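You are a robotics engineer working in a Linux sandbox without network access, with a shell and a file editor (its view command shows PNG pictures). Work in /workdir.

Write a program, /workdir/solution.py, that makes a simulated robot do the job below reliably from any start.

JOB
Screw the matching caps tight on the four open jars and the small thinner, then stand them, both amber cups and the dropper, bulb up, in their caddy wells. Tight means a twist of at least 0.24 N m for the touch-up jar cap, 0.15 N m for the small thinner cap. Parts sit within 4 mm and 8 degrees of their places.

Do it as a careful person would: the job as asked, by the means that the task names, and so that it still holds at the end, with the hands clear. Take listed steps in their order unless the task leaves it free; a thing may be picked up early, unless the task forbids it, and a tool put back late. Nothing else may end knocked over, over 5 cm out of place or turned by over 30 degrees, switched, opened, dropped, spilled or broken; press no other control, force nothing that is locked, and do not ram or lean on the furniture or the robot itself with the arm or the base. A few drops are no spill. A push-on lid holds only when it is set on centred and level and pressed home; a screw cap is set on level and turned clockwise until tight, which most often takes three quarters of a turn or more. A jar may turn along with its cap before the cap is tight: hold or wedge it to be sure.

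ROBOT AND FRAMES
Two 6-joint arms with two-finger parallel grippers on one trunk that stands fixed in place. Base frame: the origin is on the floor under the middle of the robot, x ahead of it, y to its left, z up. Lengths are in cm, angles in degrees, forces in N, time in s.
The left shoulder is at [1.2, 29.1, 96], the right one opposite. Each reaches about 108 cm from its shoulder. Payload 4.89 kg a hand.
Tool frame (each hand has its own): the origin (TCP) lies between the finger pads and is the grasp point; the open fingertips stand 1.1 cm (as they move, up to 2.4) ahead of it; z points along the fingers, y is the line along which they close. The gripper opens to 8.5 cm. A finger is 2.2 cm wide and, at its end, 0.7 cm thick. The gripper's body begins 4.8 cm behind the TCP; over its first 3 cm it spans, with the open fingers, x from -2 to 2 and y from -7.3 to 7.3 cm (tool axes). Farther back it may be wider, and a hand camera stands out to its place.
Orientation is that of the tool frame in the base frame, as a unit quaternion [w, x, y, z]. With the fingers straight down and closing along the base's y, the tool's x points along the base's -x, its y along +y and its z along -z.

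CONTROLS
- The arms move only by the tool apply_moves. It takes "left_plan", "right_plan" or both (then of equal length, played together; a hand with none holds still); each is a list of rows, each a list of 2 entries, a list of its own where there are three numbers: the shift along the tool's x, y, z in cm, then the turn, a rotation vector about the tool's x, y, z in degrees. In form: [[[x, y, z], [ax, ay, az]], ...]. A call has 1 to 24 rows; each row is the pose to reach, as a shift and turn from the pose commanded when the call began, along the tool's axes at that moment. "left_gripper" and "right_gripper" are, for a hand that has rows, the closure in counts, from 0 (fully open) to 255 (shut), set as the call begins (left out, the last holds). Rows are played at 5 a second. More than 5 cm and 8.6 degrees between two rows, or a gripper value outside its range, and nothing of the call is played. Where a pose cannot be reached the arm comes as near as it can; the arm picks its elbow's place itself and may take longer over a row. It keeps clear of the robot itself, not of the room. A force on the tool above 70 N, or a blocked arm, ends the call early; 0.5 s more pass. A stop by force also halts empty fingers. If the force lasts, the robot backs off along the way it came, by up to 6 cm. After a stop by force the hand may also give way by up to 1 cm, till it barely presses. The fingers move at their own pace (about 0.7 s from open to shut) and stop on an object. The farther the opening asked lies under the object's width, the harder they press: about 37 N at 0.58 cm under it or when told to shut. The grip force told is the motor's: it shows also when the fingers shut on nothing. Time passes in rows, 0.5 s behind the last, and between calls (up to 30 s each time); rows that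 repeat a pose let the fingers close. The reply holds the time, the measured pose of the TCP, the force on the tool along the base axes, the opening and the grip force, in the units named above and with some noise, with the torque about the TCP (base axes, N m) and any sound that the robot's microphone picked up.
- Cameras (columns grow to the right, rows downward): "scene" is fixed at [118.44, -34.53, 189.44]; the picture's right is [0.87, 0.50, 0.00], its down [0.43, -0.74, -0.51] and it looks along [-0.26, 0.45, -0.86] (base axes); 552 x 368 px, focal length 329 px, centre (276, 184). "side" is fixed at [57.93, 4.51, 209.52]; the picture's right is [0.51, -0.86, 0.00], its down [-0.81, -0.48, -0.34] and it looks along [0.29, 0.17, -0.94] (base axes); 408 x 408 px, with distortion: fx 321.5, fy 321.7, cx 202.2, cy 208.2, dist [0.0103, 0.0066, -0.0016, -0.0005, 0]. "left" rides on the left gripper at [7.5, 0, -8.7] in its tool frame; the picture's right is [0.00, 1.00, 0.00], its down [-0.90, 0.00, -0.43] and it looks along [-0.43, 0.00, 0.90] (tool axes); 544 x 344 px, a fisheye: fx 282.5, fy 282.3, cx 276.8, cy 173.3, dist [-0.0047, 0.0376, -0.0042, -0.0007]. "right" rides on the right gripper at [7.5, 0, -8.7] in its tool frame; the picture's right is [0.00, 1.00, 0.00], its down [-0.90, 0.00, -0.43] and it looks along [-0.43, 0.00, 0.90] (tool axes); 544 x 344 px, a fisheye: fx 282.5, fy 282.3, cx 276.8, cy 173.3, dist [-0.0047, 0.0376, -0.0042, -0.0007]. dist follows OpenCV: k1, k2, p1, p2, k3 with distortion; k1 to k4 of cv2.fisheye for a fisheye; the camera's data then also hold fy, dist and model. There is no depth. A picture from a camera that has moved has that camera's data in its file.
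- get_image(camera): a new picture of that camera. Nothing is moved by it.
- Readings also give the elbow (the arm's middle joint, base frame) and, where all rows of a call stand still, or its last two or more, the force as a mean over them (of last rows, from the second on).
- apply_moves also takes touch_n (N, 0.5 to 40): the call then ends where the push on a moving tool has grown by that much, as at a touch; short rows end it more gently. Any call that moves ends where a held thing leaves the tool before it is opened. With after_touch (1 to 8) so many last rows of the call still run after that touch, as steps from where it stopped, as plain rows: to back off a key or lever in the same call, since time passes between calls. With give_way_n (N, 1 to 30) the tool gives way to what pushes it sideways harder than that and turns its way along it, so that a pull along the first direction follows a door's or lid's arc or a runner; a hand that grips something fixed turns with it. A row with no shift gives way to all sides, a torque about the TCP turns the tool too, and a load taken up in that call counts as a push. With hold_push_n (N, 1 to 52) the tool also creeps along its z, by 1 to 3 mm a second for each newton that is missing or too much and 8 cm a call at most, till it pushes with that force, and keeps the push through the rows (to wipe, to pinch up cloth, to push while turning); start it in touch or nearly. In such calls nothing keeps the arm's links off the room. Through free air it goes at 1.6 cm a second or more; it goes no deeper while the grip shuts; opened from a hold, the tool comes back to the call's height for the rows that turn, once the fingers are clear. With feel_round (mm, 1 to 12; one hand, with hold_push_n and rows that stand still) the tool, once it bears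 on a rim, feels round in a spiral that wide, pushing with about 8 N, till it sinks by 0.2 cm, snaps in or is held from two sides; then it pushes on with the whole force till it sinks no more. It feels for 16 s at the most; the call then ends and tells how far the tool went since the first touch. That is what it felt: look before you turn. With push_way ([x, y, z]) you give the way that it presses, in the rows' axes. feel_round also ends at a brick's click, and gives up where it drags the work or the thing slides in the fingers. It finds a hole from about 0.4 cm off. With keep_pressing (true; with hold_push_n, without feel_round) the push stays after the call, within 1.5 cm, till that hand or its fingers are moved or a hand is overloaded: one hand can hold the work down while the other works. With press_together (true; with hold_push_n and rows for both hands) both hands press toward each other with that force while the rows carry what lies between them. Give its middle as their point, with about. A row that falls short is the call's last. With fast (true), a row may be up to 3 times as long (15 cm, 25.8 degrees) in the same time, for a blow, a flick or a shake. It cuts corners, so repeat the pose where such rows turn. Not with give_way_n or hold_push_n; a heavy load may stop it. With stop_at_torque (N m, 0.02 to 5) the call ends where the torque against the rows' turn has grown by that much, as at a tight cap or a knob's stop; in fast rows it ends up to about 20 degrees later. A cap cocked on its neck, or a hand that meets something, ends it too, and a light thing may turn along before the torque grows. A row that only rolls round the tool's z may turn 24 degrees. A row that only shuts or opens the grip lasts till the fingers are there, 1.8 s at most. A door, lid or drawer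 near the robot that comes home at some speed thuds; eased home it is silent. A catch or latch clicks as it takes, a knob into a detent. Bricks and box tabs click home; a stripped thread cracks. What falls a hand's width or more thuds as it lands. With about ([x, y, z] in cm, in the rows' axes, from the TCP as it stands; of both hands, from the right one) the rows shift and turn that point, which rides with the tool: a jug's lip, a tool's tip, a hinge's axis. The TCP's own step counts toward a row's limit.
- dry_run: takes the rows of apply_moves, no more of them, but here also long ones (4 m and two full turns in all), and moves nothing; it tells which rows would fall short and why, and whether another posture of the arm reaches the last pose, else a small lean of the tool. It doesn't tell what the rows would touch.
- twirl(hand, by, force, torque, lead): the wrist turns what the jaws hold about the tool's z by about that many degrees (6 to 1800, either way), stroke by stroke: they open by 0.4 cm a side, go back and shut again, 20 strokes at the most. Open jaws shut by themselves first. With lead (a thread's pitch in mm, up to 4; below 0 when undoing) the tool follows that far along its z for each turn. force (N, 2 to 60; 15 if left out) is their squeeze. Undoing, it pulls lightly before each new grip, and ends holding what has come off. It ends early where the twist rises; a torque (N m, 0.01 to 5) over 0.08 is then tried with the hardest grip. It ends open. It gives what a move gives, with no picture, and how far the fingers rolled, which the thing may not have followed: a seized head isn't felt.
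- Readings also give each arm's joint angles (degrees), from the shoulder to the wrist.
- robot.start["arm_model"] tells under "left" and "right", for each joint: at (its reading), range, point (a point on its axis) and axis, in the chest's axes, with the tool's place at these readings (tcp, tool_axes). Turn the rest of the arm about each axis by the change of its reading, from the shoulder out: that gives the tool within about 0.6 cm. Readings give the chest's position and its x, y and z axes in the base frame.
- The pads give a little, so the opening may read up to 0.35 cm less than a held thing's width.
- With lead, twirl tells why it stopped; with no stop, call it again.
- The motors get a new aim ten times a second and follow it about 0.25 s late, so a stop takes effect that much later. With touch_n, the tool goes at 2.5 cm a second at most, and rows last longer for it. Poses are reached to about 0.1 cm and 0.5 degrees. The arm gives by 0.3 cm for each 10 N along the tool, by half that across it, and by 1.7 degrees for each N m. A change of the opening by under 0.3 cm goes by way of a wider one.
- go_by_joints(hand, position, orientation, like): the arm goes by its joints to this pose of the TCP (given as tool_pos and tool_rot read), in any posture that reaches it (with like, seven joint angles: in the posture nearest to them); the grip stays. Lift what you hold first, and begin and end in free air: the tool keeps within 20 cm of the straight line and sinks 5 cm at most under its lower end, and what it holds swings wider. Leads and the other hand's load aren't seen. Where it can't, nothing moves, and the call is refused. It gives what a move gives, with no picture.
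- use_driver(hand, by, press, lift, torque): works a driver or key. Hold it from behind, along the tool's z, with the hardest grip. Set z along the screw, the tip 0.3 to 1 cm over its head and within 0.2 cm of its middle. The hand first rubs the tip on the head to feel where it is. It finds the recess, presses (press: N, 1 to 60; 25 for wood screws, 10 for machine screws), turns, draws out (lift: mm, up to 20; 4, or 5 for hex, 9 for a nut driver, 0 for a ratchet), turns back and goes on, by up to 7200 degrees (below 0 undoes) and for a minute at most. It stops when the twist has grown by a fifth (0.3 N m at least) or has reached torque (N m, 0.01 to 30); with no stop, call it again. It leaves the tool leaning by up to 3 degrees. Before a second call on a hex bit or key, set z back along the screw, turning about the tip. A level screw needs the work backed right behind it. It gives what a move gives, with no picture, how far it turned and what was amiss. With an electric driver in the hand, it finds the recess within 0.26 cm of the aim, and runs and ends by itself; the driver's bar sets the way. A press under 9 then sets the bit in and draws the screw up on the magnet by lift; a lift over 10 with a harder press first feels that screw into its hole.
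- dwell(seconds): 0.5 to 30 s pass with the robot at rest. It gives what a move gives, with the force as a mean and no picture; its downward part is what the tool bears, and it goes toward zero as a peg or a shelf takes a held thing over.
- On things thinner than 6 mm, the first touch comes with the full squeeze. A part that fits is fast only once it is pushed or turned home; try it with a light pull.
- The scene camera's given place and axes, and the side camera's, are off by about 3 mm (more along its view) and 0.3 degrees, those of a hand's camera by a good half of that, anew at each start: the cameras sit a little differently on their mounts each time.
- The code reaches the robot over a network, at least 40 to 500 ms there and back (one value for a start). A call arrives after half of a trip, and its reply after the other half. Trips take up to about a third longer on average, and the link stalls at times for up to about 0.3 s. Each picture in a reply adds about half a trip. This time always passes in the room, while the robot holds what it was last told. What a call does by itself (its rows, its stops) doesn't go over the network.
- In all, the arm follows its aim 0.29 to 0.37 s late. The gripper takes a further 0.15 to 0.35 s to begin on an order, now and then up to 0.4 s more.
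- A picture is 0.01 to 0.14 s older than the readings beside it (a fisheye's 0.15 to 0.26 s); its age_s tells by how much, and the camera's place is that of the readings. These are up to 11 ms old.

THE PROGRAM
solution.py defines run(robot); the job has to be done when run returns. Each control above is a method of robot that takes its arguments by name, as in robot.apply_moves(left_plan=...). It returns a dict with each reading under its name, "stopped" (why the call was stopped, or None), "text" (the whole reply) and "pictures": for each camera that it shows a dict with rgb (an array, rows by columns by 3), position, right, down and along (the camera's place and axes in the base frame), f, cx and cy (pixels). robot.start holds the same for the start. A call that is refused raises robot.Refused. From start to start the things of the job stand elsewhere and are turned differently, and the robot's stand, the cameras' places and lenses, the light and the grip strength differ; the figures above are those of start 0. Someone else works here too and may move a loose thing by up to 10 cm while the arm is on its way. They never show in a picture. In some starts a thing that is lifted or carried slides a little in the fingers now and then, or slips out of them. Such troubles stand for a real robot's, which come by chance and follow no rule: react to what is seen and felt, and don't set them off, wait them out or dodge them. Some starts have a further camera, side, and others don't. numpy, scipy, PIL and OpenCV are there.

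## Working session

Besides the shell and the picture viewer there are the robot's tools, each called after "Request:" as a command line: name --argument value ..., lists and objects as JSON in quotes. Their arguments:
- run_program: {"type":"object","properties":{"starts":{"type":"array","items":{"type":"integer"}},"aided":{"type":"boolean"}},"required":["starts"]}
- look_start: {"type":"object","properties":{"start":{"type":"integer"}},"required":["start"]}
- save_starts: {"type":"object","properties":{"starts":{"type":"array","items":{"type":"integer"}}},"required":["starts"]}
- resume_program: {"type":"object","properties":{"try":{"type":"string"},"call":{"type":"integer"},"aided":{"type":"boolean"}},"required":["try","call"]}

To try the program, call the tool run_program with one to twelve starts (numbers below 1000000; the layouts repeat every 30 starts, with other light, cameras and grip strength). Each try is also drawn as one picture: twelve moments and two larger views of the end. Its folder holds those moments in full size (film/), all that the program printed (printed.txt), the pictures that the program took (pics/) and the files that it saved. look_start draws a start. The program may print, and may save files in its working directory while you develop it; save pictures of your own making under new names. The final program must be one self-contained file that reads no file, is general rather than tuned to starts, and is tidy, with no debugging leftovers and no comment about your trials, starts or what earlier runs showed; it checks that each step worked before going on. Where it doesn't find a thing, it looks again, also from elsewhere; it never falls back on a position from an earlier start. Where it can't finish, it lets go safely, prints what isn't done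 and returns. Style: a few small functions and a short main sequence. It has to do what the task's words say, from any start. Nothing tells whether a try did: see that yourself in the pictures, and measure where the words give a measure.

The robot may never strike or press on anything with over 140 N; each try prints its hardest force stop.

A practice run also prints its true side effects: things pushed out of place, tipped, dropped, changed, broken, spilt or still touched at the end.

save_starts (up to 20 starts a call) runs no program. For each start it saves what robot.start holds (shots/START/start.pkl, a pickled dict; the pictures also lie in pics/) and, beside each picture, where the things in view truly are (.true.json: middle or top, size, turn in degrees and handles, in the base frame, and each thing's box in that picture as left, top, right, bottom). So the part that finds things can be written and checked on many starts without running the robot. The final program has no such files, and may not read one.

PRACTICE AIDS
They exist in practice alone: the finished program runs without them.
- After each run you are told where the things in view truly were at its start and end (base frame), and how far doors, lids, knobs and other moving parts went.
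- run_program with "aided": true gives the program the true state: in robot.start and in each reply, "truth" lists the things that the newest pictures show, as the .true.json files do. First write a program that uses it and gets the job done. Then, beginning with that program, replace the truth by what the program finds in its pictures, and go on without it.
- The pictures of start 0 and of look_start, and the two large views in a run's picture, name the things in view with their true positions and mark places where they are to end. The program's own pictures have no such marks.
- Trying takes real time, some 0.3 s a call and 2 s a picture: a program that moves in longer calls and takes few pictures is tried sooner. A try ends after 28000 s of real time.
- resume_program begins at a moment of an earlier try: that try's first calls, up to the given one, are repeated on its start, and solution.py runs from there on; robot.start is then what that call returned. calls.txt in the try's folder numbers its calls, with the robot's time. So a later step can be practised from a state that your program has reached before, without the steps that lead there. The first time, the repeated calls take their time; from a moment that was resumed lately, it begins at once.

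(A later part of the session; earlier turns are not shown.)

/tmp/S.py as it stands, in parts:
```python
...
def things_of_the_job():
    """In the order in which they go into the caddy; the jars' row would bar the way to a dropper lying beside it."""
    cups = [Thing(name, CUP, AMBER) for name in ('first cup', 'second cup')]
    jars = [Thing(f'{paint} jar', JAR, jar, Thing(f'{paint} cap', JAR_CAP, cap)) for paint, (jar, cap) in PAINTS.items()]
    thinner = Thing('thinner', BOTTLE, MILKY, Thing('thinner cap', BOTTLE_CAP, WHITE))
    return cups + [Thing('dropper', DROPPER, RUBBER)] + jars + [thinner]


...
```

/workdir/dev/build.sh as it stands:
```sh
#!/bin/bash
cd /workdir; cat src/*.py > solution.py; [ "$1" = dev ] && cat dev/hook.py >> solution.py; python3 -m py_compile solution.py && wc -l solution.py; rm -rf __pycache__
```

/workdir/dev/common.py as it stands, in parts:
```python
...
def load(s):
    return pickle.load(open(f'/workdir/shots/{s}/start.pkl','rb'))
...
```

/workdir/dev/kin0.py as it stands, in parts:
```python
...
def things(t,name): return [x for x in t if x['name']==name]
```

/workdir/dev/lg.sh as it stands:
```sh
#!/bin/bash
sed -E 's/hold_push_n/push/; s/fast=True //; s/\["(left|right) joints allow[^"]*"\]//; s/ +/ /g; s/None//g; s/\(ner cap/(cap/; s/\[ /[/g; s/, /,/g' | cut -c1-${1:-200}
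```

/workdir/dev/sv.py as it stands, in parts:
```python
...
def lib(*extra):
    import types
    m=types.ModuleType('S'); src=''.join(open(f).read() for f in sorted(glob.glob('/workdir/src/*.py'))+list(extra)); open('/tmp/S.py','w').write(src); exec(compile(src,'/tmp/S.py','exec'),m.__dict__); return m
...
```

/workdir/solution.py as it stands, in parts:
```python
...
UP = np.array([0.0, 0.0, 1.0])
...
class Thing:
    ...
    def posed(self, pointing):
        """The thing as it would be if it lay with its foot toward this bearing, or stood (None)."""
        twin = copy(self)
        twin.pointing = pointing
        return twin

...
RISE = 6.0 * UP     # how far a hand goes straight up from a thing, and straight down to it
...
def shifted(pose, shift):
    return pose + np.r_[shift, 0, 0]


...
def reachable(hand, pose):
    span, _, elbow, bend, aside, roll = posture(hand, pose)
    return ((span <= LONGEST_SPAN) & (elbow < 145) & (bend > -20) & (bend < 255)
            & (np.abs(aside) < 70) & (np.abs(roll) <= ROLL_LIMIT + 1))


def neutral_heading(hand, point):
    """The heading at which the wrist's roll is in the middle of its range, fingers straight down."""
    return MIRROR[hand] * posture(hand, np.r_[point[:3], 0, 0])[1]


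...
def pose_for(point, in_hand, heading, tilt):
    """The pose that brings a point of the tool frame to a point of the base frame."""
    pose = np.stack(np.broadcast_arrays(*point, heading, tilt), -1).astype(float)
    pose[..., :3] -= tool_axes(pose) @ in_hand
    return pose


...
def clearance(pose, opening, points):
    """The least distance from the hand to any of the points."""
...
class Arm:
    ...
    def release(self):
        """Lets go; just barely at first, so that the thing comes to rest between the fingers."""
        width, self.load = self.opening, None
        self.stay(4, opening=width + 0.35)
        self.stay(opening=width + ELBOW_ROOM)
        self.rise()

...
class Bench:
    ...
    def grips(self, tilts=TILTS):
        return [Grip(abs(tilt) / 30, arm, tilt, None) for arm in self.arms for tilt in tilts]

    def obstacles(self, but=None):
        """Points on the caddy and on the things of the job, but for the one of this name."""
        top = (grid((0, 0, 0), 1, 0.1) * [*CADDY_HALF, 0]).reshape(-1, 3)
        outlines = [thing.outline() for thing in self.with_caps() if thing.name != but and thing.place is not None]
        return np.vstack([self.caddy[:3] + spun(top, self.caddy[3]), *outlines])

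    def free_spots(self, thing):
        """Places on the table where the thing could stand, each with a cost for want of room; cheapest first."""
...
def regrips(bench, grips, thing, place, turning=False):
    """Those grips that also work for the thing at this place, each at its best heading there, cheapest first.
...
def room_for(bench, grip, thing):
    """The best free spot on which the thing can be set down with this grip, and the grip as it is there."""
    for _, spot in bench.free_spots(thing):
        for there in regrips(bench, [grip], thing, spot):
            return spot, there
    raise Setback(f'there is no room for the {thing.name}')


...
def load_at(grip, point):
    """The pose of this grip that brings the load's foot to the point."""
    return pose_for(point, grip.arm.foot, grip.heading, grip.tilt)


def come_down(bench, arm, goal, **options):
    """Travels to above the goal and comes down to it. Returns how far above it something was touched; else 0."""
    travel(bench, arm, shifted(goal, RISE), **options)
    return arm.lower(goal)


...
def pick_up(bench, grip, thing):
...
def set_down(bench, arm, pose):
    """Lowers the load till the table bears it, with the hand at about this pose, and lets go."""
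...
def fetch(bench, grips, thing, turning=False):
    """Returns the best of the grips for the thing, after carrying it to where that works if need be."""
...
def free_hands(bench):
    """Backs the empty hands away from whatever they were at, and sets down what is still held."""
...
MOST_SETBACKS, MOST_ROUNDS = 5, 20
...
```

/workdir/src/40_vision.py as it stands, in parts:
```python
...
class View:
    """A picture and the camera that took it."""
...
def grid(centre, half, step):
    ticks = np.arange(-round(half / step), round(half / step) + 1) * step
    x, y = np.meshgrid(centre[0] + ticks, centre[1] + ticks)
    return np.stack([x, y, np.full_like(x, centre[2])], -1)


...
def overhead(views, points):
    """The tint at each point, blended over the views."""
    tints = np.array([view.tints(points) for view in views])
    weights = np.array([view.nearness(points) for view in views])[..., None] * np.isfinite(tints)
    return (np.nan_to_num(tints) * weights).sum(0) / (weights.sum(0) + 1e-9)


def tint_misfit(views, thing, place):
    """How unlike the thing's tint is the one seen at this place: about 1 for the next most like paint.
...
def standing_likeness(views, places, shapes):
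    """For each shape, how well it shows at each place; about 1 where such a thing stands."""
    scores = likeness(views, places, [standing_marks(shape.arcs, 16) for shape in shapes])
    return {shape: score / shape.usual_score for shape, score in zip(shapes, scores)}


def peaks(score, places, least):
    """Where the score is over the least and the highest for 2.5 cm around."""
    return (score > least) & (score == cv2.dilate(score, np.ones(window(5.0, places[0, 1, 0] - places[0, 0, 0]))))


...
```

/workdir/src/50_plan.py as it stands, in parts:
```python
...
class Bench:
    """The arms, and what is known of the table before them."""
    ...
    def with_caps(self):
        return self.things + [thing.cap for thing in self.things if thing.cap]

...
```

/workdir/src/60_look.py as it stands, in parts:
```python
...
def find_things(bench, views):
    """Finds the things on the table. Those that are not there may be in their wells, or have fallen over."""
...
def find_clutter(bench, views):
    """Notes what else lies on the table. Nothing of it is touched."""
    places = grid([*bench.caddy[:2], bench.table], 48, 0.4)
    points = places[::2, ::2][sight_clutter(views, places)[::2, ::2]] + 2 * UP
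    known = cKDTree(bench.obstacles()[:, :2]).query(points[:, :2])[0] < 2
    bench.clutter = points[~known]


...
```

```bash
cd /workdir; grep -h "sight_fallen\|stand_up\|^Setback" runs/021_start4/log.txt runs/021_start13/log.txt | cut -c1-250; grep -h "<< survey" runs/021_start4/log.txt | grep -o "'second cup', [^)]*)"; for r in 021_start9 020_start20; do grep -B8 "^Setback: the fingers did not" runs/$r/log.txt | dev/lg.sh 260; done; n=$(grep -n ">> stand_up" runs/021_start13/log.txt | cut -d: -f1); sed -n "$n,+45p" runs/021_start13/log.txt | grep -v "SHOT\|fast=True n" | dev/lg.sh 250 | head -40
```

```text
Setback (injected) drop first cup False [ 90.64 -17.97  91.83]
Setback: the first cup slipped out of the fingers.
<< sight_fallen ('second cup', (None, None), None) cpu86.5
Setback: the second cup is not to be seen.
<< sight_fallen ('second cup', (array([114.89,  -0.4 ,  74.05]), np.float64(0.0)), ('art brush', array([ 10.89, -12.4 ]))) cpu82.2
>> stand_up ('second cup', array([114.89,  -0.4 ,  74.05]), np.float64(0.0))
Setback: no hand gets at the second cup.
<< sight_fallen ('second cup', (array([122.01,  15.88,  74.06]), np.float64(79.99999999999545)), ('art brush', array([18.01,  3.88]))) cpu85.7
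>> stand_up ('second cup', array([122.01,  15.88,  74.06]), np.float64(79.99999999999545))
Setback: no hand gets at the second cup.
<< sight_fallen ('second cup', (None, None), None) cpu87.7
Setback: the second cup is not to be seen.
<< sight_fallen ('second cup', (array([122.17,  16.58,  74.11]), np.float64(255.99999999998545)), ('art brush', array([18.17,  4.58]))) cpu82.5
>> stand_up ('second cup', array([122.17,  16.58,  74.11]), np.float64(255.99999999998545))
Setback: no hand gets at the second cup.
<< sight_fallen ('second cup', (None, None), None) cpu83.7
<< sight_fallen ('second cup', (None, None), None) cpu85.8
Setback (injected) drop blue jar False [79.61 21.71 96.97]
Setback: the blue jar slipped out of the fingers.
<< sight_fallen ('black jar', (array([76.02, 33.51, 74.01]), np.float64(299.99999999998295)), ('jar cap', array([0.02, 0.01]))) cpu108.3
>> stand_up ('black jar', array([76.02, 33.51, 74.01]), np.float64(299.99999999998295))
<< sight_fallen ('black jar', (array([75.87, 33.51, 74.01]), np.float64(299.99999999998295)), ('jar cap', array([-0.13,  0.01]))) cpu2.3
'second cup', array([ 94.5 , -16.21])
'second cup', None, np.False_)
'second cup', array([114.89,  -0.4 ])
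'second cup', array([122.01,  15.88])
'second cup', None, np.False_)
'second cup', array([122.17,  16.58])
'second cup', None, np.False_)
'second cup', None, np.False_)
SHOT 20 look_again
<< confirm ('blue cap',array([72.9 ,-19.29,73.98]),array([72.96,-19.33,73.98]),('jar cap',array([-0.04,-0.03])),[np.float64(1.56),np.float64(1.56)],np.float64(0.01)) cpu0.1
>> grasp blue cap
t326.0 l open=4.8 n3 p[72.71 -18.94 88.42 -33.94 0.33] F[-1.1,0.9,0.6] M[0.02,-0.02,0.01] w4.79 g0.0 [(jar cap [73.0 -19.3 74.8] -44.0 0)]
t329.6 l touch_n=4 n3 p[72.89 -19.31 82.63 -33.97 -0.19] F[0.0,-0.3,0.1] M[0.01,-0.01,0.01] w4.79 g0.1 [(jar cap [73.0 -19.3 74.8] -44.0 0)]
t332.4 l touch_n=4 n5 p[72.9 -19.25 78.76 -33.97 -0.22] F[1.0,0.1,1.1] M[0.04,0.0,0.02] w4.79 g0.1 [(jar cap [68.6 -21.9 74.8] -44.0 0)]
t334.9 l touch_n=4 n7 p[73.07 -19.3 76.83 -33.94 0.4 ] F[0.7,0.3,0.7] M[0.0,-0.01,-0.01] w4.79 g0.0 [(jar cap [68.6 -21.9 74.8] -44.0 0)]
t337.0 l open=0.0 n1 p[73.06 -19.3 76.84 -33.94 0.55] F[-0.6,0.5,-0.8] M[0.02,0.0,-0.02] w0.0 g10.8 [(jar cap [68.6 -21.9 74.8] -44.0 0)]
Setback: the fingers did not close on the blue cap.
SHOT 29 look_again
<< confirm ('first cup',array([89.66,-6.04,74.37]),array([89.71,-6.04,74.37]),('cup',array([0.01,0.06])),[np.float64(1.46),np.float64(1.46)],np.float64(0.01)) cpu0.1
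>> grasp first cup
t633.0 l open=5.7 n3 p[89.3 -5.81 88.9 128.32 -15.06] F[0.5,0.3,-0.1] M[0.02,-0.02,-0.04] w5.68 g0.1 [(cup [89.7 -6.1 75.9] -92.0 0)]
t635.2 l touch_n=4 n2 p[89.77 -5.71 85.24 128.32 -15.06] F[-0.5,0.6,-0.4] M[-0.01,0.0,-0.02] w5.68 g0.2 [(cup [89.7 -6.1 75.9] -92.0 0)]
t637.5 l touch_n=4 n5 p[89.49 -5.82 81.29 127.78 -15.16] F[0.9,-0.1,0.0] M[-0.02,0.04,0.02] w5.68 g0.1 []
t639.7 l touch_n=4 n7 p[89.45 -5.81 79.44 128.22 -14.65] F[-0.6,0.6,0.3] M[-0.02,0.0,0.08] w5.68 g0.2 []
t641.1 l open=3.9 n1 p[89.45 -5.81 79.42 128.22 -14.65] F[1.2,0.6,0.4] M[0.0,-0.01,0.01] w3.89 g0.0 []
Setback: the fingers did not close on the first cup.
>> stand_up ('black jar',array([76.02,33.51,74.01]),np.float64(299.99999999998295))
>> pick_up ('black jar','left tilt -45 head 120 cost 2.0')
<< ways_to_lie [(0.252,array([75.87,33.51]),300)] cpu0.9
<< ways_to_lie [(0.251,array([75.87,33.51]),300)] cpu1.4
<< sight_fallen ('black jar',(array([75.87,33.51,74.01]),np.float64(299.99999999998295)),('jar cap',array([-0.13,0.01]))) cpu2.3
>> grasp black jar
t1187.5 l open=4.8 n5 p[75.4 34.29 88.35 120.01 -45.04] F[0.4,-0.2,0.4] M[0.01,-0.01,0.0] w4.76 g0.0 [(jar [77.0 31.9 75.7] -148.0 89) (jar cap [76.0 33.5 75.7] -148.0 89)]
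t1190.5 l touch_n=4 n3 p[75.18 34.18 82.95 120.01 -45.04] F[-0.3,0.4,0.4] M[0.03,-0.05,-0.02] w4.76 g0.1 [(jar [77.0 31.9 75.7] -148.0 89) (jar cap [76.0 33.5 75.7] -148.0 89)]
t1193.0 l touch_n=4 n5 p[75.56 34.34 78.73 120.01 -45.04] F[-0.2,1.0,0.7] M[-0.01,-0.01,0.01] w4.76 g0.1 [(jar [77.0 31.9 75.7] -148.0 89) (jar cap [76.0 33.5 75.7] -148.0 89)]
t1195.0 l touch_n=4 n6 p[75.48 34.27 76.94 119.91 -45.09] F[-0.8,-0.7,-0.1] M[-0.01,0.0,0.03] w4.76 g0.1 [(jar [77.0 31.9 75.7] -148.0 89) (jar cap [76.0 33.5 75.7] -148.0 89)]
t1196.6 l open=0.0 n1 p[75.47 34.27 76.94 119.91 -45.09] F[-0.3,-0.2,0.0] M[-0.01,0.0,-0.02] w3.32 g40.8 [(jar [77.0 31.9 75.7] -148.0 89) (jar cap [75.9 33.5 75.7] -148.0 89)]
t1198.0 l n3 p[75.56 34.35 82.95 119.99 -44.95] F[0.6,0.7,-0.9] M[-0.01,-0.01,0.01] w3.32 g41.0 rel[-0.3 -0. 1.5] [(jar [77.1 31.9 81.7] -148.0 89) (jar cap [76.0 33.6 81.7] -148.0 89)]
>> set_down ('black jar',array([80.18,30.97,79.22,1.83,45. ]))
t1206.1 l touch_n=4 n5 p[80.35 31.1 84.2 1.81 45.28] F[-0.8,-0.1,-0.2] M[0.01,0.04,-0.02] w3.32 g41.2 rel[-0.2 -0. 1.5] [(jar [81.7 31.1 81.4] 126.0 2) (jar cap [81.6 31.1 83.3] 113.0 2)]
t1208.8 l touch_n=4 n5 p[80.18 30.93 80.04 1.9 44.56] F[-0.4,0.0,-0.7] M[-0.01,0.03,0.01] w3.32 g40.9 rel[-0.2 -0.1 1.5] [(jar [81.4 30.9 77.2] 126.0 2) (jar cap [81.4 30.9 79.1] 113.0 2)]
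t1210.6 l touch_n=4 n7 p[80.11 30.89 79.3 1.79 44.92] F[-0.1,-0.6,0.6] M[0.01,-0.01,0.03] w3.32 g40.7 rel[-0.3 -0. 1.5] stopped in row 6 (left hand): the force on the tool changed by as much as was asked; the commanded pose now lies on the row's line
t1212.6 l open=3.7 n4 p[80.17 30.95 79.31 1.79 44.92] F[-0.5,0.4,-0.2] M[-0.03,-0.04,0.02] w3.68 g0.1 [(jar [81.5 30.8 76.4] 126.0 0) (jar cap [81.5 30.8 78.3] 112.0 0)]
t1214.0 l open=4.7 n1 p[80.17 30.95 79.31 1.79 44.92] F[0.3,-0.4,0.7] M[-0.02,0.0,-0.01] w4.69 g0.1 [(jar [81.5 30.8 76.4] 126.0 0) (jar cap [81.5 30.8 78.3] 112.0 0)]
t1215.4 l n3 p[80.09 30.86 85.13 1.79 44.92] F[-0.4,0.3,-0.1] M[-0.01,-0.01,-0.02] w4.69 g0.0 [(jar [81.5 30.8 76.4] 126.0 0) (jar cap [81.5 30.8 78.3] 112.0 0)]
>> stow black jar
>> pick_up ('black jar','left tilt -15 head 2 cost 1.7')
<< confirm ('black jar',array([81.34,30.94,74.01]),array([81.36,30.9 ,74.01]),('jar',array([-0.14,0.1 ])),[np.float64(1.76),np.float64(1.76)],np.float64(0.0)) cpu0.1
>> grasp black jar
t1219.4 l open=4.8 n3 p[81.72 31.1 88.33 1.41 -15.29] F[-0.3,-0.3,-0.2] M[-0.02,0.0,-0.02] w4.69 g0.0 [(jar [81.5 30.8 76.4] 126.0 0) (jar cap [81.5 30.8 78.3] 112.0 0)]
t1220.9 l touch_n=4 n1 p[81.7 30.71 86.53 1.83 -15.06] F[0.1,0.1,1.3] M[0.03,0.01,0.0] w4.69 g0.1 [(jar [81.5 30.8 76.4] 126.0 0) (jar cap [81.5 30.8 78.3] 112.0 0)]
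t1223.4 l touch_n=4 n5 p[81.77 30.99 82.41 1.89 -14.71] F[-0.2,-0.5,-0.5] M[-0.04,0.04,-0.05] w4.69 g0.0 [(jar [81.5 30.8 76.4] 126.0 0) (jar cap [81.5 30.8 78.3] 112.0 0)]
t1225.6 l touch_n=4 n7 p[81.73 30.94 80.54 1.83 -15.06] F[0.1,1.1,-0.6] M[0.0,-0.02,0.01] w4.69 g0.1 [(jar [81.5 30.8 76.4] 126.0 0) (jar cap [81.5 30.8 78.3] 112.0 0)]
t1227.7 l open=0.0 n1 p[81.73 30.94 80.57 1.83 -15.06] F[-0.2,1.1,0.9] M[-0.01,-0.01,-0.01] w3.32 g40.4 [(jar [81.5 30.9 76.4] 125.0 0) (jar cap [81.5 30.9 78.3] 112.0 0)]
t1229.1 l n3 p[81.73 30.81 86.45 1.83 -15.06] F[-0.4,-0.3,-0.6] M[0.01,0.0,0.03] w3.32 g41.1 rel[-0.4 -0. 2.2] [(jar [81.5 30.8 82.3] 125.0 0) (jar cap [81.5 30.8 84.2] 112.0 0)]
t1236.7 l touch_n=4 n2 p[86.14 19.91 89.49 -140.89 -14.69] F[-0.4,1.1,-1.3] M[-0.01,0.0,0.02] w3.32 g40.5 rel[-0.3 -0.1 2.2] [(jar [86.3 20.1 85.3] -17.0 0) (jar [86.5 15.4 77.0] 153.0 0) (thi bottle [91.8 20.0 79.4] -123.0 0) (jar cap [86.3 20.1 87.
t1239.2 l touch_n=4 n5 p[86.08 20.01 85.46 -140.82 -15.24] F[0.4,0.2,-0.8] M[0.0,0.03,-0.02] w3.32 g41.0 rel[-0.3 0. 2.3] [(jar [86.3 20.2 81.3] -17.0 0) (jar [86.5 15.4 77.0] 153.0 0) (thi bottle [91.8 20.0 79.4] -123.0 0) (jar cap [86.3 20.2 83.2] 
t1241.4 l touch_n=4 n7 p[86.25 19.92 83.41 -140.78 -14.68] F[0.3,0.9,-0.8] M[0.01,0.0,0.01] w3.32 g41.1 rel[-0.3 0. 2.2] [(jar [86.4 20.0 79.3] -17.0 0) (jar [86.5 15.4 77.0] 153.0 0) (thi bottle [91.8 20.0 79.4] -123.0 0) (jar cap [86.5 20.1 81.2] -
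<< feel_down (False,array([-1.35,-0. ,6.43])) cpu0.0
>> home_in ('black jar','left tilt -15 head -141 cost 2.8',array([86.45,20.21,76.41]),array([-1.35,-0. ,6.43]))
t1243.4 l n6 p[86.2 19.97 82.76 -140.82 -15.24] F[-0.4,-1.0,0.4] M[-0.01,-0.01,0.0] w3.32 g40.7 rel[-0.4 0. 2.2] [(jar [86.4 20.2 78.6] -17.0 0) (jar [86.5 15.4 77.0] 153.0 0) (thi bottle [91.8 20.0 79.4] -123.0 0) (jar cap [86.4 20.1 80.5] -30.0 0) 
t1245.0 l push=8 n4 p[86.21 19.97 81.46 -140.82 -15.24] F[0.6,0.4,-0.3] M[0.03,0.0,0.0] w3.32 g41.0 rel[-0.4 0. 2.2] [(jar [86.4 20.2 77.3] -17.0 0) (jar [86.5 15.4 77.0] 153.0 0) (thi bottle [91.8 20.0 79.4] -123.0 0) (jar cap [86.4 20.1 79.2] -30.0
t1246.6 l push=8 n4 p[86.2 19.97 81.18 -140.83 -15.34] F[-1.2,1.1,8.8] M[-0.01,0.1,0.03] w3.32 g41.0 rel[-0.4 0. 2.3] [(jar [86.4 20.2 77.0] -17.0 0) (jar [86.5 15.4 77.0] 153.0 0) (thi bottle [91.8 20.0 79.4] -123.0 0) (jar cap [86.4 20.1 78.9] -30.
```

```bash
cd /workdir && grep -h -B4 "sight_fallen" runs/021_start4/log.txt | grep ways | dev/lg.sh 120 | grep -v "(-0\|(0.0" ; python3 - <<'EOF'
import glob,re
for f in sorted(glob.glob('/workdir/runs/0[12]*/log.txt')):
    L=[l for l in open(f) if l.startswith('Setback') and 'injected' not in l]
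    if L and not re.search('/01[79]|/01[0-2]',f): print(f.split('/')[-2],[l.strip()[9:] for l in L][:4])
EOF
```

```text
<< ways_to_lie [(0.135,array([114.89,-0.4 ]),0)] cpu2.3
<< ways_to_lie [(0.141,array([122.01,15.88]),80)] cpu2.1
<< ways_to_lie [(0.131,array([122.17,16.58]),256)] cpu2.4
013_start10 ['the fingers did not close on the thinner cap.']
013_start14 ['the fingers did not close on the silver cap.']
013_start15 ['the second cup slipped out of the fingers.', 'the fingers did not close on the second cup.', 'the second cup slipped out of the fingers.']
013_start6 ['the fingers did not close on the first cup.']
013_start7 ['the fingers did not close on the black cap.']
018_start20 ['the fingers did not close on the silver cap.', 'the black jar slipped out of the fingers.', 'the black jar is not to be seen.', 'the black jar is not to be seen.']
018_start26 ['the fingers did not close on the second cup.']
018_start29 ['the fingers did not close on the first cup.']
020_start20 ['the fingers did not close on the first cup.']
020_start24 ['the dropper slipped out of the fingers.', 'no hand gets at the dropper.', 'no hand gets at the dropper.', 'no hand gets at the dropper.']
020_start3 ['the red jar slipped out of the fingers.', 'the red jar is not to be seen.', 'the red jar is not to be seen.', 'the red jar is not to be seen.']
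021_start13 ['the blue jar slipped out of the fingers.']
021_start4 ['the first cup slipped out of the fingers.', 'the second cup is not to be seen.', 'no hand gets at the second cup.', 'no hand gets at the second cup.']
021_start9 ['the fingers did not close on the blue cap.']
```

```bash
cd /workdir && cat > dev/exp_topple.py <<'EOF'


# ---- development: lay the cups on their sides and turn the dropper, then let the program deal with only those
_work=work; _T=[0]
def work(bench):
    if _T[0]: return _work(bench)
    _T[0]=1; rng=np.random.default_rng(int(abs(bench.robot.start['left_tool_pos'][0])*1000)+int(bench.caddy[0]*100))
    for t in bench.things[3:]: t.setbacks=MOST_SETBACKS
    for t in bench.things[:2]:
        try:
            g=fetch(bench,bench.grips((-45,)),t); a=g.arm; place=t.place
            spots=[s for _,s in bench.free_spots(t)[:60]]; spot=spots[rng.integers(len(spots))]
            pick_up(bench,g,t)
            for _ in range(200):
                pose=pose_for(spot+2.4*UP,a.foot,neutral_heading(a.hand,spot)+rng.uniform(-160,160),36)
                if reachable(a.hand,pose) and reachable(a.hand,shifted(pose,RISE)) and clearance(pose,6,bench.obstacles())>1: break
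            come_down(bench,a,shifted(pose,-2*UP)); a.release(); t.place=spot
        except Setback as s: print('Setback (exp)',s); free_hands(bench)
    t=bench.things[2]; g=regrips(bench,bench.grips((0,)),t,t.place)[0]; p=rng.uniform(0,360)
    spot,there=room_for(bench,g,t.posed(p)); pick_up(bench,g,t); set_down(bench,g.arm,load_at(there,spot)); print('Setback (exp) dropper points',round(p))
EOF
dev/build.sh dev; cat dev/exp_topple.py >> solution.py; python3 -m py_compile solution.py; rm -rf __pycache__
```

```text
1445 solution.py
```

Request:
run_program --starts '[0,4,19]' --aided true

```text
start 0: the program ran to its end; ended at 1013 s after 482 calls; force stops 0; side effects: none; picture: runs/022_start0/film.png
truly, at the start (base frame, cm): paint caddy middle [89.8, 9.4, 75.2], turned -106.0 degrees; touch-up jar middle [94.7, 25.2, 76.4], turned -163.0 degrees; touch-up jar middle [88.0, 25.8, 76.4], turned 25.0 degrees; touch-up jar middle [85.3, -15.2, 76.4], turned -3.0 degrees; touch-up jar middle [76.0, 12.2, 76.4], turned -122.0 degrees; small thinner bottle middle [80.2, 26.6, 78.8], turned -35.0 degrees; amber measuring cup middle [86.9, -31.1, 75.9], turned 4.0 degrees; amber measuring cup middle [94.2, -20.0, 75.9], turned 39.0 degrees; paint dropper middle [78.5, -1.8, 74.5], turned -5.0 degrees; touch-up jar cap middle [78.6, -13.5, 74.8], turned -173.0 degrees; touch-up jar cap middle [79.8, -31.0, 74.8], turned -87.0 degrees; touch-up jar cap middle [80.4, -23.3, 74.8], turned -118.0 degrees; touch-up jar cap middle [93.5, -29.3, 74.8], turned 145.0 degrees; small thinner cap middle [92.9, -8.4, 74.8], turned -13.0 degrees
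truly, at the end (base frame, cm): paint caddy middle [89.8, 9.4, 75.2], turned -106.0 degrees; touch-up jar middle [94.7, 25.2, 76.4], turned -163.0 degrees; touch-up jar middle [88.0, 25.8, 76.4], turned 25.0 degrees; touch-up jar middle [85.3, -15.2, 76.4], turned -3.0 degrees; touch-up jar middle [76.0, 11.8, 76.4], turned -121.0 degrees; small thinner bottle middle [80.2, 26.6, 78.8], turned -35.0 degrees; amber measuring cup middle [78.2, 18.3, 75.9], turned 101.0 degrees; amber measuring cup middle [88.4, -23.5, 75.9], turned -41.0 degrees; paint dropper middle [90.1, 0.5, 79.9], turned 4.0 degrees; touch-up jar cap middle [78.6, -13.5, 74.8], turned -173.0 degrees; touch-up jar cap middle [79.8, -31.0, 74.8], turned -87.0 degrees; touch-up jar cap middle [80.4, -23.3, 74.8], turned -118.0 degrees; touch-up jar cap middle [93.5, -29.3, 74.8], turned 145.0 degrees; small thinner cap middle [92.9, -8.4, 74.8], turned -13.0 degrees
truly, parts that move: airbrush trigger slides from 0 (shut) to 4 (open) mm: -0 at the start, -0 to -0 on the way, -0 at the end; kitchen scale tare button slides from 0 (shut) to 2 (open) mm: -0 at the start, -0 to -0 on the way, -0 at the end
Setback (exp) dropper points 297
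Setback: no hand gets at the second cup.
Setback: no hand gets at the first cup.
Setback: no hand gets at the second cup.
Setback: no hand gets at the first cup.
Setback: no hand gets at the first cup.
Setback: no hand gets at the first cup.
Setback: no hand gets at the second cup.
Setback: no hand gets at the second cup.
Setback: no hand gets at the first cup.
Setback: no hand gets at the second cup.
Not done: the first cup does not stand upright in its well.
Not done: the second cup does not stand upright in its well.
Not done: the blue jar is not closed tight.
Not done: the blue jar does not stand upright in its well.
Not done: the red jar is not closed tight.
Not done: the red jar does not stand upright in its well.
Not done: the silver jar is not closed tight.
Not done: the silver jar does not stand upright in its well.
Not done: the black jar is not closed tight.
Not done: the black jar does not stand upright in its well.
Not done: the thinner is not closed tight.
Not done: the thinner does not stand upright in its well.
clock 1012.6 surveys 13 dabs 1 twists []

start 4: the program ran to its end; ended at 650 s after 325 calls; force stops 0; side effects: none; picture: runs/022_start4/film.png
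truly, at the start (base frame, cm): paint caddy middle [90.3, 4.8, 75.2], turned -94.0 degrees; touch-up jar middle [84.6, 31.9, 76.4], turned -103.0 degrees; touch-up jar middle [92.8, 19.6, 76.4], turned 96.0 degrees; touch-up jar middle [78.5, 16.1, 76.4], turned 49.0 degrees; touch-up jar middle [78.0, 25.5, 76.4], turned -63.0 degrees; small thinner bottle middle [86.2, 22.3, 78.8], turned -131.0 degrees; amber measuring cup middle [94.7, -16.1, 75.9], turned -79.0 degrees; amber measuring cup middle [90.1, -25.4, 75.9], turned 14.0 degrees; paint dropper middle [78.5, 3.2, 74.5], turned -5.0 degrees; touch-up jar cap middle [85.5, -16.9, 74.8], turned -175.0 degrees; touch-up jar cap middle [79.2, -10.3, 74.8], turned -77.0 degrees; touch-up jar cap middle [78.4, -16.4, 74.8], turned -160.0 degrees; touch-up jar cap middle [89.2, -9.3, 74.8], turned 89.0 degrees; small thinner cap middle [79.2, -26.0, 74.8], turned -86.0 degrees
truly, at the end (base frame, cm): paint caddy middle [90.3, 4.8, 75.2], turned -94.0 degrees; touch-up jar middle [84.6, 31.9, 76.4], turned -103.0 degrees; touch-up jar middle [92.8, 19.6, 76.4], turned 96.0 degrees; touch-up jar middle [78.5, 16.1, 76.4], turned 49.0 degrees; touch-up jar middle [78.0, 25.5, 76.4], turned -63.0 degrees; small thinner bottle middle [86.2, 22.3, 78.8], turned -131.0 degrees; amber measuring cup middle [92.9, 0.5, 76.5], turned -149.0 degrees; amber measuring cup middle [93.3, 5.9, 76.5], turned -37.0 degrees; paint dropper middle [92.6, -3.8, 79.9], turned 38.0 degrees; touch-up jar cap middle [85.5, -16.9, 74.8], turned -175.0 degrees; touch-up jar cap middle [79.2, -10.3, 74.8], turned -77.0 degrees; touch-up jar cap middle [78.4, -16.4, 74.8], turned -160.0 degrees; touch-up jar cap middle [89.2, -9.3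, 74.8], turned 89.0 degrees; small thinner cap middle [79.2, -26.0, 74.8], turned -86.0 degrees
truly, parts that move: kitchen scale tare button slides from 0 (shut) to 2 (open) mm: -0 at the start, -0 to -0 on the way, -0 at the end
Setback: there is no room for the dropper.
Setback: no hand gets at the second cup.
Setback: no hand gets at the second cup.
Setback: the fingers did not close on the first cup.
Not done: the blue jar is not closed tight.
Not done: the blue jar does not stand upright in its well.
Not done: the red jar is not closed tight.
Not done: the red jar does not stand upright in its well.
Not done: the silver jar is not closed tight.
Not done: the silver jar does not stand upright in its well.
Not done: the black jar is not closed tight.
Not done: the black jar does not stand upright in its well.
Not done: the thinner is not closed tight.
Not done: the thinner does not stand upright in its well.
clock 650.4 surveys 6 dabs 3 twists []

start 19: the program ran to its end; ended at 992 s after 481 calls; force stops 0; side effects: none; picture: runs/022_start19/film.png
truly, at the start (base frame, cm): paint caddy middle [91.1, 10.0, 75.2], turned -86.0 degrees; touch-up jar middle [86.2, 44.6, 76.4], turned -2.0 degrees; touch-up jar middle [94.7, 26.5, 76.4], turned -15.0 degrees; touch-up jar middle [90.0, 36.1, 76.4], turned -155.0 degrees; touch-up jar middle [80.3, 25.0, 76.4], turned -56.0 degrees; small thinner bottle middle [78.3, 18.0, 78.8], turned -140.0 degrees; amber measuring cup middle [88.3, -6.0, 75.9], turned 5.0 degrees; amber measuring cup middle [94.4, -14.8, 75.9], turned -93.0 degrees; paint dropper middle [78.5, 8.2, 74.5], turned -5.0 degrees; touch-up jar cap middle [86.4, -14.7, 74.8], turned -80.0 degrees; touch-up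 jar cap middle [75.8, -0.4, 74.8], turned -89.0 degrees; touch-up jar cap middle [81.2, -4.5, 74.8], turned -101.0 degrees; touch-up jar cap middle [77.8, -13.1, 74.8], turned -64.0 degrees; small thinner cap middle [86.8, -21.6, 74.8], turned -61.0 degrees; paint stirrer middle [101.4, 45.4, 74.2], turned -92.0 degrees; paint stirrer middle [105.1, 46.4, 74.2], turned -86.0 degrees
truly, at the end (base frame, cm): paint caddy middle [91.1, 10.0, 75.2], turned -86.0 degrees; touch-up jar middle [86.2, 44.6, 76.4], turned -2.0 degrees; touch-up jar middle [94.7, 26.5, 76.4], turned -15.0 degrees; touch-up jar middle [90.0, 36.1, 76.4], turned -155.0 degrees; touch-up jar middle [80.3, 25.0, 76.4], turned -56.0 degrees; small thinner bottle middle [78.3, 18.0, 78.8], turned -140.0 degrees; amber measuring cup middle [87.7, -8.3, 75.9], turned -95.0 degrees; amber measuring cup middle [94.2, 5.9, 76.5], turned 71.0 degrees; paint dropper middle [94.5, 1.8, 79.9], turned 41.0 degrees; touch-up jar cap middle [86.4, -14.7, 74.8], turned -80.0 degrees; touch-up jar cap middle [75.8, -0.4, 74.8], turned -89.0 degrees; touch-up jar cap middle [81.2, -4.5, 74.8], turned -101.0 degrees; touch-up jar cap middle [77.8, -13.1, 74.8], turned -64.0 degrees; small thinner cap middle [86.8, -21.6, 74.8], turned -61.0 degrees
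truly, parts that move: kitchen scale tare button slides from 0 (shut) to 2 (open) mm: -0 at the start, -0 to -0 on the way, -0 at the end
Setback (exp) a move was refused: row 1 steps farther than a row can; nothing moved
Setback (exp) dropper points 242
Setback: the second cup is not to be seen.
Setback: no hand gets at the first cup.
Setback: no hand gets at the second cup.
Setback: no hand gets at the second cup.
Setback: no hand gets at the second cup.
Setback: no hand gets at the first cup.
Setback: no hand gets at the first cup.
Setback: no hand gets at the first cup.
Setback: no hand gets at the second cup.
Not done: the second cup does not stand upright in its well.
Not done: the blue jar is not closed tight.
Not done: the blue jar does not stand upright in its well.
Not done: the red jar is not closed tight.
Not done: the red jar does not stand upright in its well.
Not done: the silver jar is not closed tight.
Not done: the silver jar does not stand upright in its well.
Not done: the black jar is not closed tight.
Not done: the black jar does not stand upright in its well.
Not done: the thinner is not closed tight.
Not done: the thinner does not stand upright in its well.
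clock 991.8 surveys 12 dabs 2 twists []
```

```bash
cd /workdir && grep -B8 "a move was refused" runs/022_start19/log.txt | dev/lg.sh 220; for s in 0 4 19; do echo; grep -h "sight_fallen\|stand_up\|^Setback\|>> stow\|>> pick_up" runs/022_start$s/log.txt | dev/lg.sh 150 | head -24; done
```

```text
t103.9 r touch_n=4 n5 p[94.33 -15.61 80.79 -96.63 -45.08] F[0.4,0.4,0.2] M[-0.01,0.0,0.0] w5.73 g0.0 [(cup [94.4 -14.8 75.9] -93.0 0)]
t106.0 r touch_n=4 n7 p[94.3 -15.41 79.06 -96.16 -44.87] F[-1.0,0.8,-0.9] M[0.0,-0.03,-0.02] w5.73 g0.2 [(cup [94.4 -14.8 75.9] -93.0 0)]
t107.3 r open=3.9 n1 p[94.3 -15.41 79.09 -96.19 -44.8 ] F[-0.6,-0.2,0.6] M[0.01,0.0,0.0] w4.21 g7.0 [(cup [94.4 -14.8 75.9] -93.0 0)]
t108.6 r n3 p[94.33 -15.5 85.11 -96.08 -44.7 ] F[-0.5,-0.1,0.1] M[-0.03,0.0,-0.01] w4.21 g7.2 rel[-1.8 0. 2.6] [(cup [94.4 -14.9 82.0] -93.0 0)]
t113.8 r n22 p[66.48 18.93 92.21 -57.53 36.03] F[-0.8,-0.4,0.2] M[0.0,0.0,-0.02] w4.21 g7.7 rel[-1.7 0. 2.7] [(cup [68.1 16.4 91.0] -38.0 81)]
t115.0 r touch_n=4 n12 p[67.04 19.51 91.72 -57.44 35.95] F[0.4,0.0,1.0] M[0.0,-0.02,0.02] w4.21 g7.6 rel[-1.8 0. 2.7] ['right hand out of reach,approached as far as the arm can: row 1 (row 1: joint 3 at its end (1 is at 
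t115.9 r touch_n=4 n24 p[67.13 19.56 91.51 -57.44 35.95] F[0.0,-0.1,0.3] M[0.01,-0.02,-0.02] w4.21 g7.6 rel[-1.8 0. 2.7] ['right hand out of reach,approached as far as the arm can: row 1 (row 1: joint 3 at its end (1 is 
t115.9 r touch_n=4 n1 p[67.13 19.56 91.51 -57.44 35.95] F[0.0,-0.1,0.3] M[0.01,-0.02,-0.02] w4.21 g7.6 rel[-1.8 0. 2.7] ['right hand out of reach,approached as far as the arm can: row 1 (row 1: joint 3 at its end (1 is a
Setback (exp) a move was refused: row 1 steps farther than a row can; nothing moved

>> pick_up ('first cup','right tilt -45 head -84 cost 1.5')
>> pick_up ('second cup','right tilt -45 head -77 cost 1.5')
>> pick_up ('dropper','left tilt 0 head 89 cost 0.0')
Setback (exp) dropper points 297
<< sight_fallen ('first cup',(array([87.77,-23.46,74.05]),np.float64(79.99999999999545)),('cup',array([-0.13,-0.96]))) cpu72.2
<< sight_fallen ('second cup',(array([77.17,18.24,74.05]),np.float64(11.999999999999318)),('cup',array([-1.03,-0.06]))) cpu73.6
>> stand_up ('first cup',array([87.77,-23.46,74.05]),np.float64(79.99999999999545))
>> pick_up ('first cup','right tilt -45 head -100 cost 1.6')
<< sight_fallen ('first cup',(array([87.67,-23.41,74.05]),np.float64(75.99999999999568)),('cup',array([-0.23,-0.91]))) cpu1.9
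>> stand_up ('second cup',array([77.17,18.24,74.05]),np.float64(11.999999999999318))
Setback: no hand gets at the second cup.
<< sight_fallen ('first cup',(array([77.15,18.33,74.07]),np.float64(7.999999999999545)),('cup',array([-1.05,0.03]))) cpu74.2
>> stand_up ('first cup',array([77.15,18.33,74.07]),np.float64(7.999999999999545))
Setback: no hand gets at the first cup.
<< sight_fallen ('second cup',(array([77.15,18.32,74.05]),np.float64(11.999999999999318)),('cup',array([-1.05,0.02]))) cpu74.1
>> stand_up ('second cup',array([77.15,18.32,74.05]),np.float64(11.999999999999318))
Setback: no hand gets at the second cup.
<< sight_fallen ('first cup',(array([77.19,18.2 ,74.04]),np.float64(11.999999999999318)),('cup',array([-1.01,-0.1 ]))) cpu75.2
>> stand_up ('first cup',array([77.19,18.2 ,74.04]),np.float64(11.999999999999318))
Setback: no hand gets at the first cup.
<< sight_fallen ('first cup',(array([77.16,18.24,74.09]),np.float64(11.999999999999318)),('cup',array([-1.04,-0.06]))) cpu79.8
>> stand_up ('first cup',array([77.16,18.24,74.09]),np.float64(11.999999999999318))
Setback: no hand gets at the first cup.
<< sight_fallen ('first cup',(array([77.22,18.17,74.08]),np.float64(11.999999999999318)),('cup',array([-0.98,-0.13]))) cpu73.5

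>> pick_up ('first cup','right tilt -45 head -82 cost 1.6')
>> pick_up ('second cup','right tilt -45 head -73 cost 1.5')
Setback: there is no room for the dropper.
<< sight_fallen ('second cup',(array([90.9 ,-23.5 ,74.08]),np.float64(103.99999999999409)),('cup',array([0.2,-1. ]))) cpu73.4
>> stand_up ('second cup',array([90.9 ,-23.5 ,74.08]),np.float64(103.99999999999409))
Setback: no hand gets at the second cup.
<< sight_fallen ('second cup',(array([90.99,-23.61,74.09]),np.float64(103.99999999999409)),('cup',array([0.29,-1.11]))) cpu75.0
>> stand_up ('second cup',array([90.99,-23.61,74.09]),np.float64(103.99999999999409))
Setback: no hand gets at the second cup.
<< sight_fallen ('first cup',(array([90.9,-23.6,74.1]),np.float64(103.99999999999409)),('cup',array([0.2,-1.1]))) cpu73.8
<< sight_fallen ('second cup',(array([81.6,-20.7,74.1]),np.float64(331.9999999999811)),('cup',array([-1.2,0.4]))) cpu70.8
>> stand_up ('first cup',array([90.9,-23.6,74.1]),np.float64(103.99999999999409))
>> pick_up ('first cup','right tilt -45 head -76 cost 1.5')
<< sight_fallen ('first cup',(array([90.9,-23.6,74.1]),np.float64(103.99999999999409)),('cup',array([0.2,-1.1]))) cpu1.8
>> stand_up ('second cup',array([81.6,-20.7,74.1]),np.float64(331.9999999999811))
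>> pick_up ('second cup','right tilt -45 head 152 cost 2.7')
<< sight_fallen ('second cup',(array([81.85,-20.7 ,74.1 ]),np.float64(327.99999999998136)),('cup',array([-0.95,0.4 ]))) cpu1.9
>> stow first cup
>> pick_up ('first cup','right tilt 15 head 3 cost 1.0')
Setback: the fingers did not close on the first cup.
>> stow first cup
>> pick_up ('first cup','right tilt 15 head 8 cost 1.0')
>> stow second cup
>> pick_up ('second cup','right tilt 30 head 1 cost 1.5')

>> pick_up ('first cup','left tilt -45 head 83 cost 1.5')
>> pick_up ('second cup','right tilt -45 head -96 cost 1.6')
Setback (exp) a move was refused: row 1 steps farther than a row can; nothing moved
>> pick_up ('dropper','left tilt 0 head 90 cost 0.0')
Setback (exp) dropper points 242
<< sight_fallen ('second cup',(,),) cpu71.4
Setback: the second cup is not to be seen.
<< sight_fallen ('first cup',(array([86.57,-8.26,74.05]),np.float64(0.0)),('cup',array([-1.13,0.04]))) cpu81.7
>> stand_up ('first cup',array([86.57,-8.26,74.05]),np.float64(0.0))
Setback: no hand gets at the first cup.
<< sight_fallen ('second cup',(array([120.97,19.44,74.04]),np.float64(67.99999999999613)),('art brush',array([16.97,2.44]))) cpu72.7
>> stand_up ('second cup',array([120.97,19.44,74.04]),np.float64(67.99999999999613))
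Setback: no hand gets at the second cup.
<< sight_fallen ('second cup',(array([86.58,-8.26,74.01]),np.float64(0.0)),('cup',array([-1.12,0.04]))) cpu79.5
>> stand_up ('second cup',array([86.58,-8.26,74.01]),np.float64(0.0))
Setback: no hand gets at the second cup.
<< sight_fallen ('second cup',(array([86.58,-8.36,73.98]),np.float64(3.9999999999997726)),('cup',array([-1.12,-0.06]))) cpu74.6
>> stand_up ('second cup',array([86.58,-8.36,73.98]),np.float64(3.9999999999997726))
Setback: no hand gets at the second cup.
<< sight_fallen ('first cup',(array([86.67,-8.3 ,74.12]),np.float64(3.9999999999997726)),('cup',array([-1.03,0. ]))) cpu76.0
>> stand_up ('first cup',array([86.67,-8.3 ,74.12]),np.float64(3.9999999999997726))
Setback: no hand gets at the first cup.
<< sight_fallen ('first cup',(array([86.7 ,-8.24,73.98]),np.float64(0.0)),('cup',array([-1. ,0.06]))) cpu81.2
>> stand_up ('first cup',array([86.7 ,-8.24,73.98]),np.float64(0.0))
```

```bash
cd /workdir && cat > dev/mock.py <<'EOF'
import sys; sys.path.insert(0,'/workdir/dev')
from sv import *
def groups(d):
    out=[]; cur=[]
    for f in sorted(glob.glob(f'/workdir/runs/{d}/shot_*.pkl')):
        if 'look_around' in f: cur.append(f)
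        if len(cur)==14: out.append(cur); cur=[]
    return out
def bench_at(S,d,k,prepare=None):
    class R: start=pickle.load(open(f'/workdir/runs/{d}/start.pkl','rb'))
    b=S.Bench(R); G=groups(d); load=lambda g:[pickle.load(open(f,'rb')) for f in g]
    sh=load(G[k]); nxt=load(G[min(k+1,len(G)-1)]); mounts={s['cam']:s['mount'] for s in nxt}; b.caddy=nxt[0]['caddy']
    V=lambda sh:[S.View(s['pic'],mounts[s['cam']]) for s in sh]
    b.first_views=V(load(G[0])); S.find_things(b,b.first_views)
    if prepare: prepare(b)
    views=V(sh)
    if k: S.find_things(b,views)
    S.find_clutter(b,views); return b,views,sh
EOF
cat > /tmp/t.py <<'EOF'
import sys; sys.path.insert(0,'dev')
from mock import *
S=lib(); d,k=sys.argv[1],int(sys.argv[2])
b,views,sh=bench_at(S,d,k)
pickle.dump(([(t.place,t.pointing,t.stowed) for t in b.with_caps()],b.clutter,b.footholds,b.caddy),open(f'/tmp/{d}_{k}.pkl','wb'))
for t in b.with_caps(): print(t.name,t.place,t.pointing)
g=lambda G:[(x.arm.hand,x.tilt,round(x.heading),round(x.cost,1)) for x in G]
for t in b.things:
    if t.lying:
        print(t.name,'carriers',g(S.regrips(b,b.grips(),t,t.place)))
        for p in (t.pointing,90,-90):
            F=b.free_spots(t.posed(p)); print(p,len(F),[s[:2] for c,s in F[:3]],sum(bool(S.regrips(b,b.grips((45,-45)),t.posed(p),s)) for c,s in F))
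EOF
python3 /tmp/t.py 022_start0 2 & python3 /tmp/t.py 022_start19 2 > /tmp/o2; wait; cat /tmp/o2
```

```text
first cup [ 88.45 -23.37  74.07] None
second cup [77.15 18.33 74.07] 7.999999999999545
dropper [78.13 -1.15 74.07] 297.4215841656926
blue jar [76.05 11.83 74.07] None
red jar [ 85.25 -14.97  74.07] None
silver jar [88.05 25.83 74.07] None
black jar [94.65 25.23 74.07] None
thinner [80.25 26.63 74.07] None
blue cap [ 93.65 -29.17  74.07] None
red cap [ 80.45 -23.17  74.07] None
silver cap [ 80.05 -30.97  74.07] None
black cap [ 78.65 -13.37  74.07] None
thinner cap [92.85 -8.37 74.07] None
second cup carriers []
7.999999999999545 35 [array([79.35, 18.43]), array([ 91.35, -16.07]), array([ 92.85, -16.07])] 6
90 34 [array([79.35, 18.43]), array([79.35, 16.93]), array([80.85, 18.43])] 2
-90 42 [array([79.35, 19.93]), array([80.85, 19.93]), array([80.85, 18.43])] 8
dropper carriers [('left', 0, -63, np.float64(0.1)), ('right', 0, -63, np.float64(0.1)), ('left', -15, 117, np.float64(0.6)), ('left', 15, -63, np.float64(0.6)), ('right', 15, -63, np.float64(0.6)), ('right', -15, 117, np.float64(0.6)), ('left', -30, 117, np.float64(1.1)), ('right', -30, 117, np.float64(1.1)), ('right', -45, 117, np.float64(2.7)), ('left', -45, 117, np.float64(2.7))]
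297.4215841656926 42 [array([77.85, -1.07]), array([77.85,  0.43]), array([ 91.35, -14.57])] 11
90 21 [array([77.85, -2.57]), array([77.85, -4.07]), array([77.85, -5.57])] 9
-90 23 [array([77.85,  1.93]), array([77.85,  3.43]), array([77.85,  4.93])] 0
first cup [86.57 -8.36 74.05] 3.9999999999997726
second cup [83.57 -9.66 74.05] None
dropper [88.27 31.16 74.05] 242.08884450136875
blue jar [80.37 24.94 74.05] None
red jar [89.97 36.14 74.05] None
silver jar [94.77 26.54 74.05] None
black jar [86.17 44.54 74.05] None
thinner [78.37 17.94 74.05] None
blue cap [ 77.77 -13.06  74.05] None
red cap [81.17 -4.46 74.05] None
silver cap [75.97 -0.46 74.05] None
black cap [ 86.37 -14.66  74.05] None
thinner cap [ 86.77 -21.66  74.05] None
first cup carriers []
3.9999999999997726 59 [array([89.67, -8.06]), array([89.67, -6.56]), array([91.17, -8.06])] 25
90 63 [array([91.17, -8.06]), array([91.17, -9.56]), array([92.67, -8.06])] 38
-90 58 [array([91.17, -8.06]), array([91.17, -6.56]), array([91.17, -5.06])] 11
dropper carriers [('left', 0, -118, np.float64(0.1)), ('left', 15, -118, np.float64(1.1)), ('left', -15, 62, np.float64(1.1))]
242.08884450136875 28 [array([85.17, 38.44]), array([91.17, 30.94]), array([85.17, 36.94])] 0
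90 39 [array([83.67, 30.94]), array([82.17, 30.94]), array([80.67,  3.94])] 16
-90 49 [array([80.67, 11.44]), array([94.17, -5.06]), array([94.17, -6.56])] 1
```

```bash
cd /workdir && for s in 19 4; do grep -h "<< survey" runs/022_start$s/log.txt | dev/lg.sh 130; echo; done; python3 - <<'EOF'
import sys; sys.path.insert(0,'dev')
from mock import *
S=lib(); ims=[]
for d,k in (('022_start19',1),('022_start19',2),('022_start4',1)):
    sh=[pickle.load(open(f,'rb')) for f in groups(d)[k]]; V=[S.View(s['pic'],s['mount']) for s in sh]
    T={(t['name'],tuple(t['centre']),t['tilt']) for s in sh for t in s['truth'] if 'amber' in t['name']}; print(T)
    P=S.grid((86,-13,75.5),14,0.07); ims.append(np.clip(S.overhead(V,P)*190,0,255).astype(np.uint8))
    P=S.grid((86,-13,74),14,0.2); sc=S.standing_likeness(V,P,[S.CUP])[S.CUP]; m=S.peaks(sc,P,.4); t=S.things_of_the_job()[0]
    print([(round(float(s),2),round(float(S.tint_misfit(V,t,q)),2),q[:2]) for s,q in zip(sc[m],P[m])])
cv2.imwrite('/tmp/f.png',np.hstack(ims)[...,::-1])
EOF
```

```text
<< survey [('first cup',array([88.37,-6.05]),False),('second cup',array([94.37,-14.85]),False),('dropper',array([78.5 ,4.16]),Fals
<< survey [('first cup',array([83.74,-9.46]),False),('second cup',,np.False_),('dropper',array([88.24,31.13]),False),('blue jar',a
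<< survey [('first cup',array([86.57,-8.26]),np.False_),('second cup',array([83.57,-9.66]),np.False_),('dropper',array([88.27,31.1
<< survey [('first cup',array([83.77,-9.46]),np.False_),('second cup',array([120.97,19.44]),np.False_),('dropper',array([88.25,31.
<< survey [('first cup',array([83.58,-9.66]),np.False_),('second cup',array([86.58,-8.26]),np.False_),('dropper',array([88.27,31.1
<< survey [('first cup',array([83.58,-9.66]),np.False_),('second cup',array([86.58,-8.36]),np.False_),('dropper',array([88.29,31.1
<< survey [('first cup',array([86.67,-8.3 ]),np.False_),('second cup',array([83.57,-9.7 ]),np.False_),('dropper',array([88.27,31.1
<< survey [('first cup',array([86.7 ,-8.24]),np.False_),('second cup',array([83.6 ,-9.64]),np.False_),('dropper',array([88.29,31.1
<< survey [('first cup',array([83.87,-10.58]),np.False_),('second cup',array([83.77,-9.68]),np.False_),('dropper',array([88.26,31.
<< survey [('first cup',array([83.8 ,-9.48]),np.False_),('second cup',array([115.1 ,4.42]),np.False_),('dropper',array([88.29,31.1
<< survey [('first cup',array([83.54,-9.66]),np.False_),('second cup',array([86.64,-8.26]),np.False_),('dropper',array([88.22,31.1
<< survey [('first cup',array([94.21,5.9 ]),np.True_),('second cup',array([86.66,-8.27]),np.False_),('dropper',array([94.49,1.7 ])

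<< survey [('first cup',array([94.51,-16.01]),False),('second cup',array([90.11,-25.41]),False),('dropper',array([78.43,-0.84]),Fa
<< survey [('first cup',array([90.7,-22.4]),False),('second cup',array([90.9,-23.5]),np.False_),('dropper',array([78.45,-0.8 ]),Fa
<< survey [('first cup',array([90.69,-22.41]),False),('second cup',array([90.99,-23.61]),np.False_),('dropper',array([78.42,-0.78]
<< survey [('first cup',array([90.9,-23.6]),np.False_),('second cup',array([81.6,-20.7]),np.False_),('dropper',array([78.47,-0.82]
<< survey [('first cup',array([93.3 ,-16.37]),np.False_),('second cup',array([94.7 ,-26.97]),np.False_),('dropper',array([78.47,-0
<< survey [('first cup',array([92.79,0.4 ]),np.True_),('second cup',array([93.15,5.8 ]),np.True_),('dropper',array([92.51,-3.8 ]),

{('amber measuring cup', (83.6, -9.6, 75.9), 0), ('amber measuring cup', (87.7, -8.3, 75.9), 82)}
[(0.52, 8.78, array([ 77.8, -13. ])), (0.88, 0.01, array([83.6, -9.6]))]
{('amber measuring cup', (83.6, -9.6, 75.9), 0), ('amber measuring cup', (87.7, -8.3, 75.9), 82)}
[(0.51, 8.82, array([ 77.8, -13.2])), (0.85, 0.01, array([83.6, -9.6])), (0.43, 1.97, array([81.2, -4.4]))]
{('amber measuring cup', (90.7, -22.5, 75.9), 82), ('amber measuring cup', (82.8, -21.1, 75.8), 81)}
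[(0.63, 0.03, array([ 90.6, -22.4])), (0.46, 3.26, array([ 85.4, -16.8])), (0.5, 1.99, array([ 78.2, -16.4])), (0.47, 9.51, array([89. , -9.2])), (0.62, 2.73, array([87.4, -1.8]))]
```

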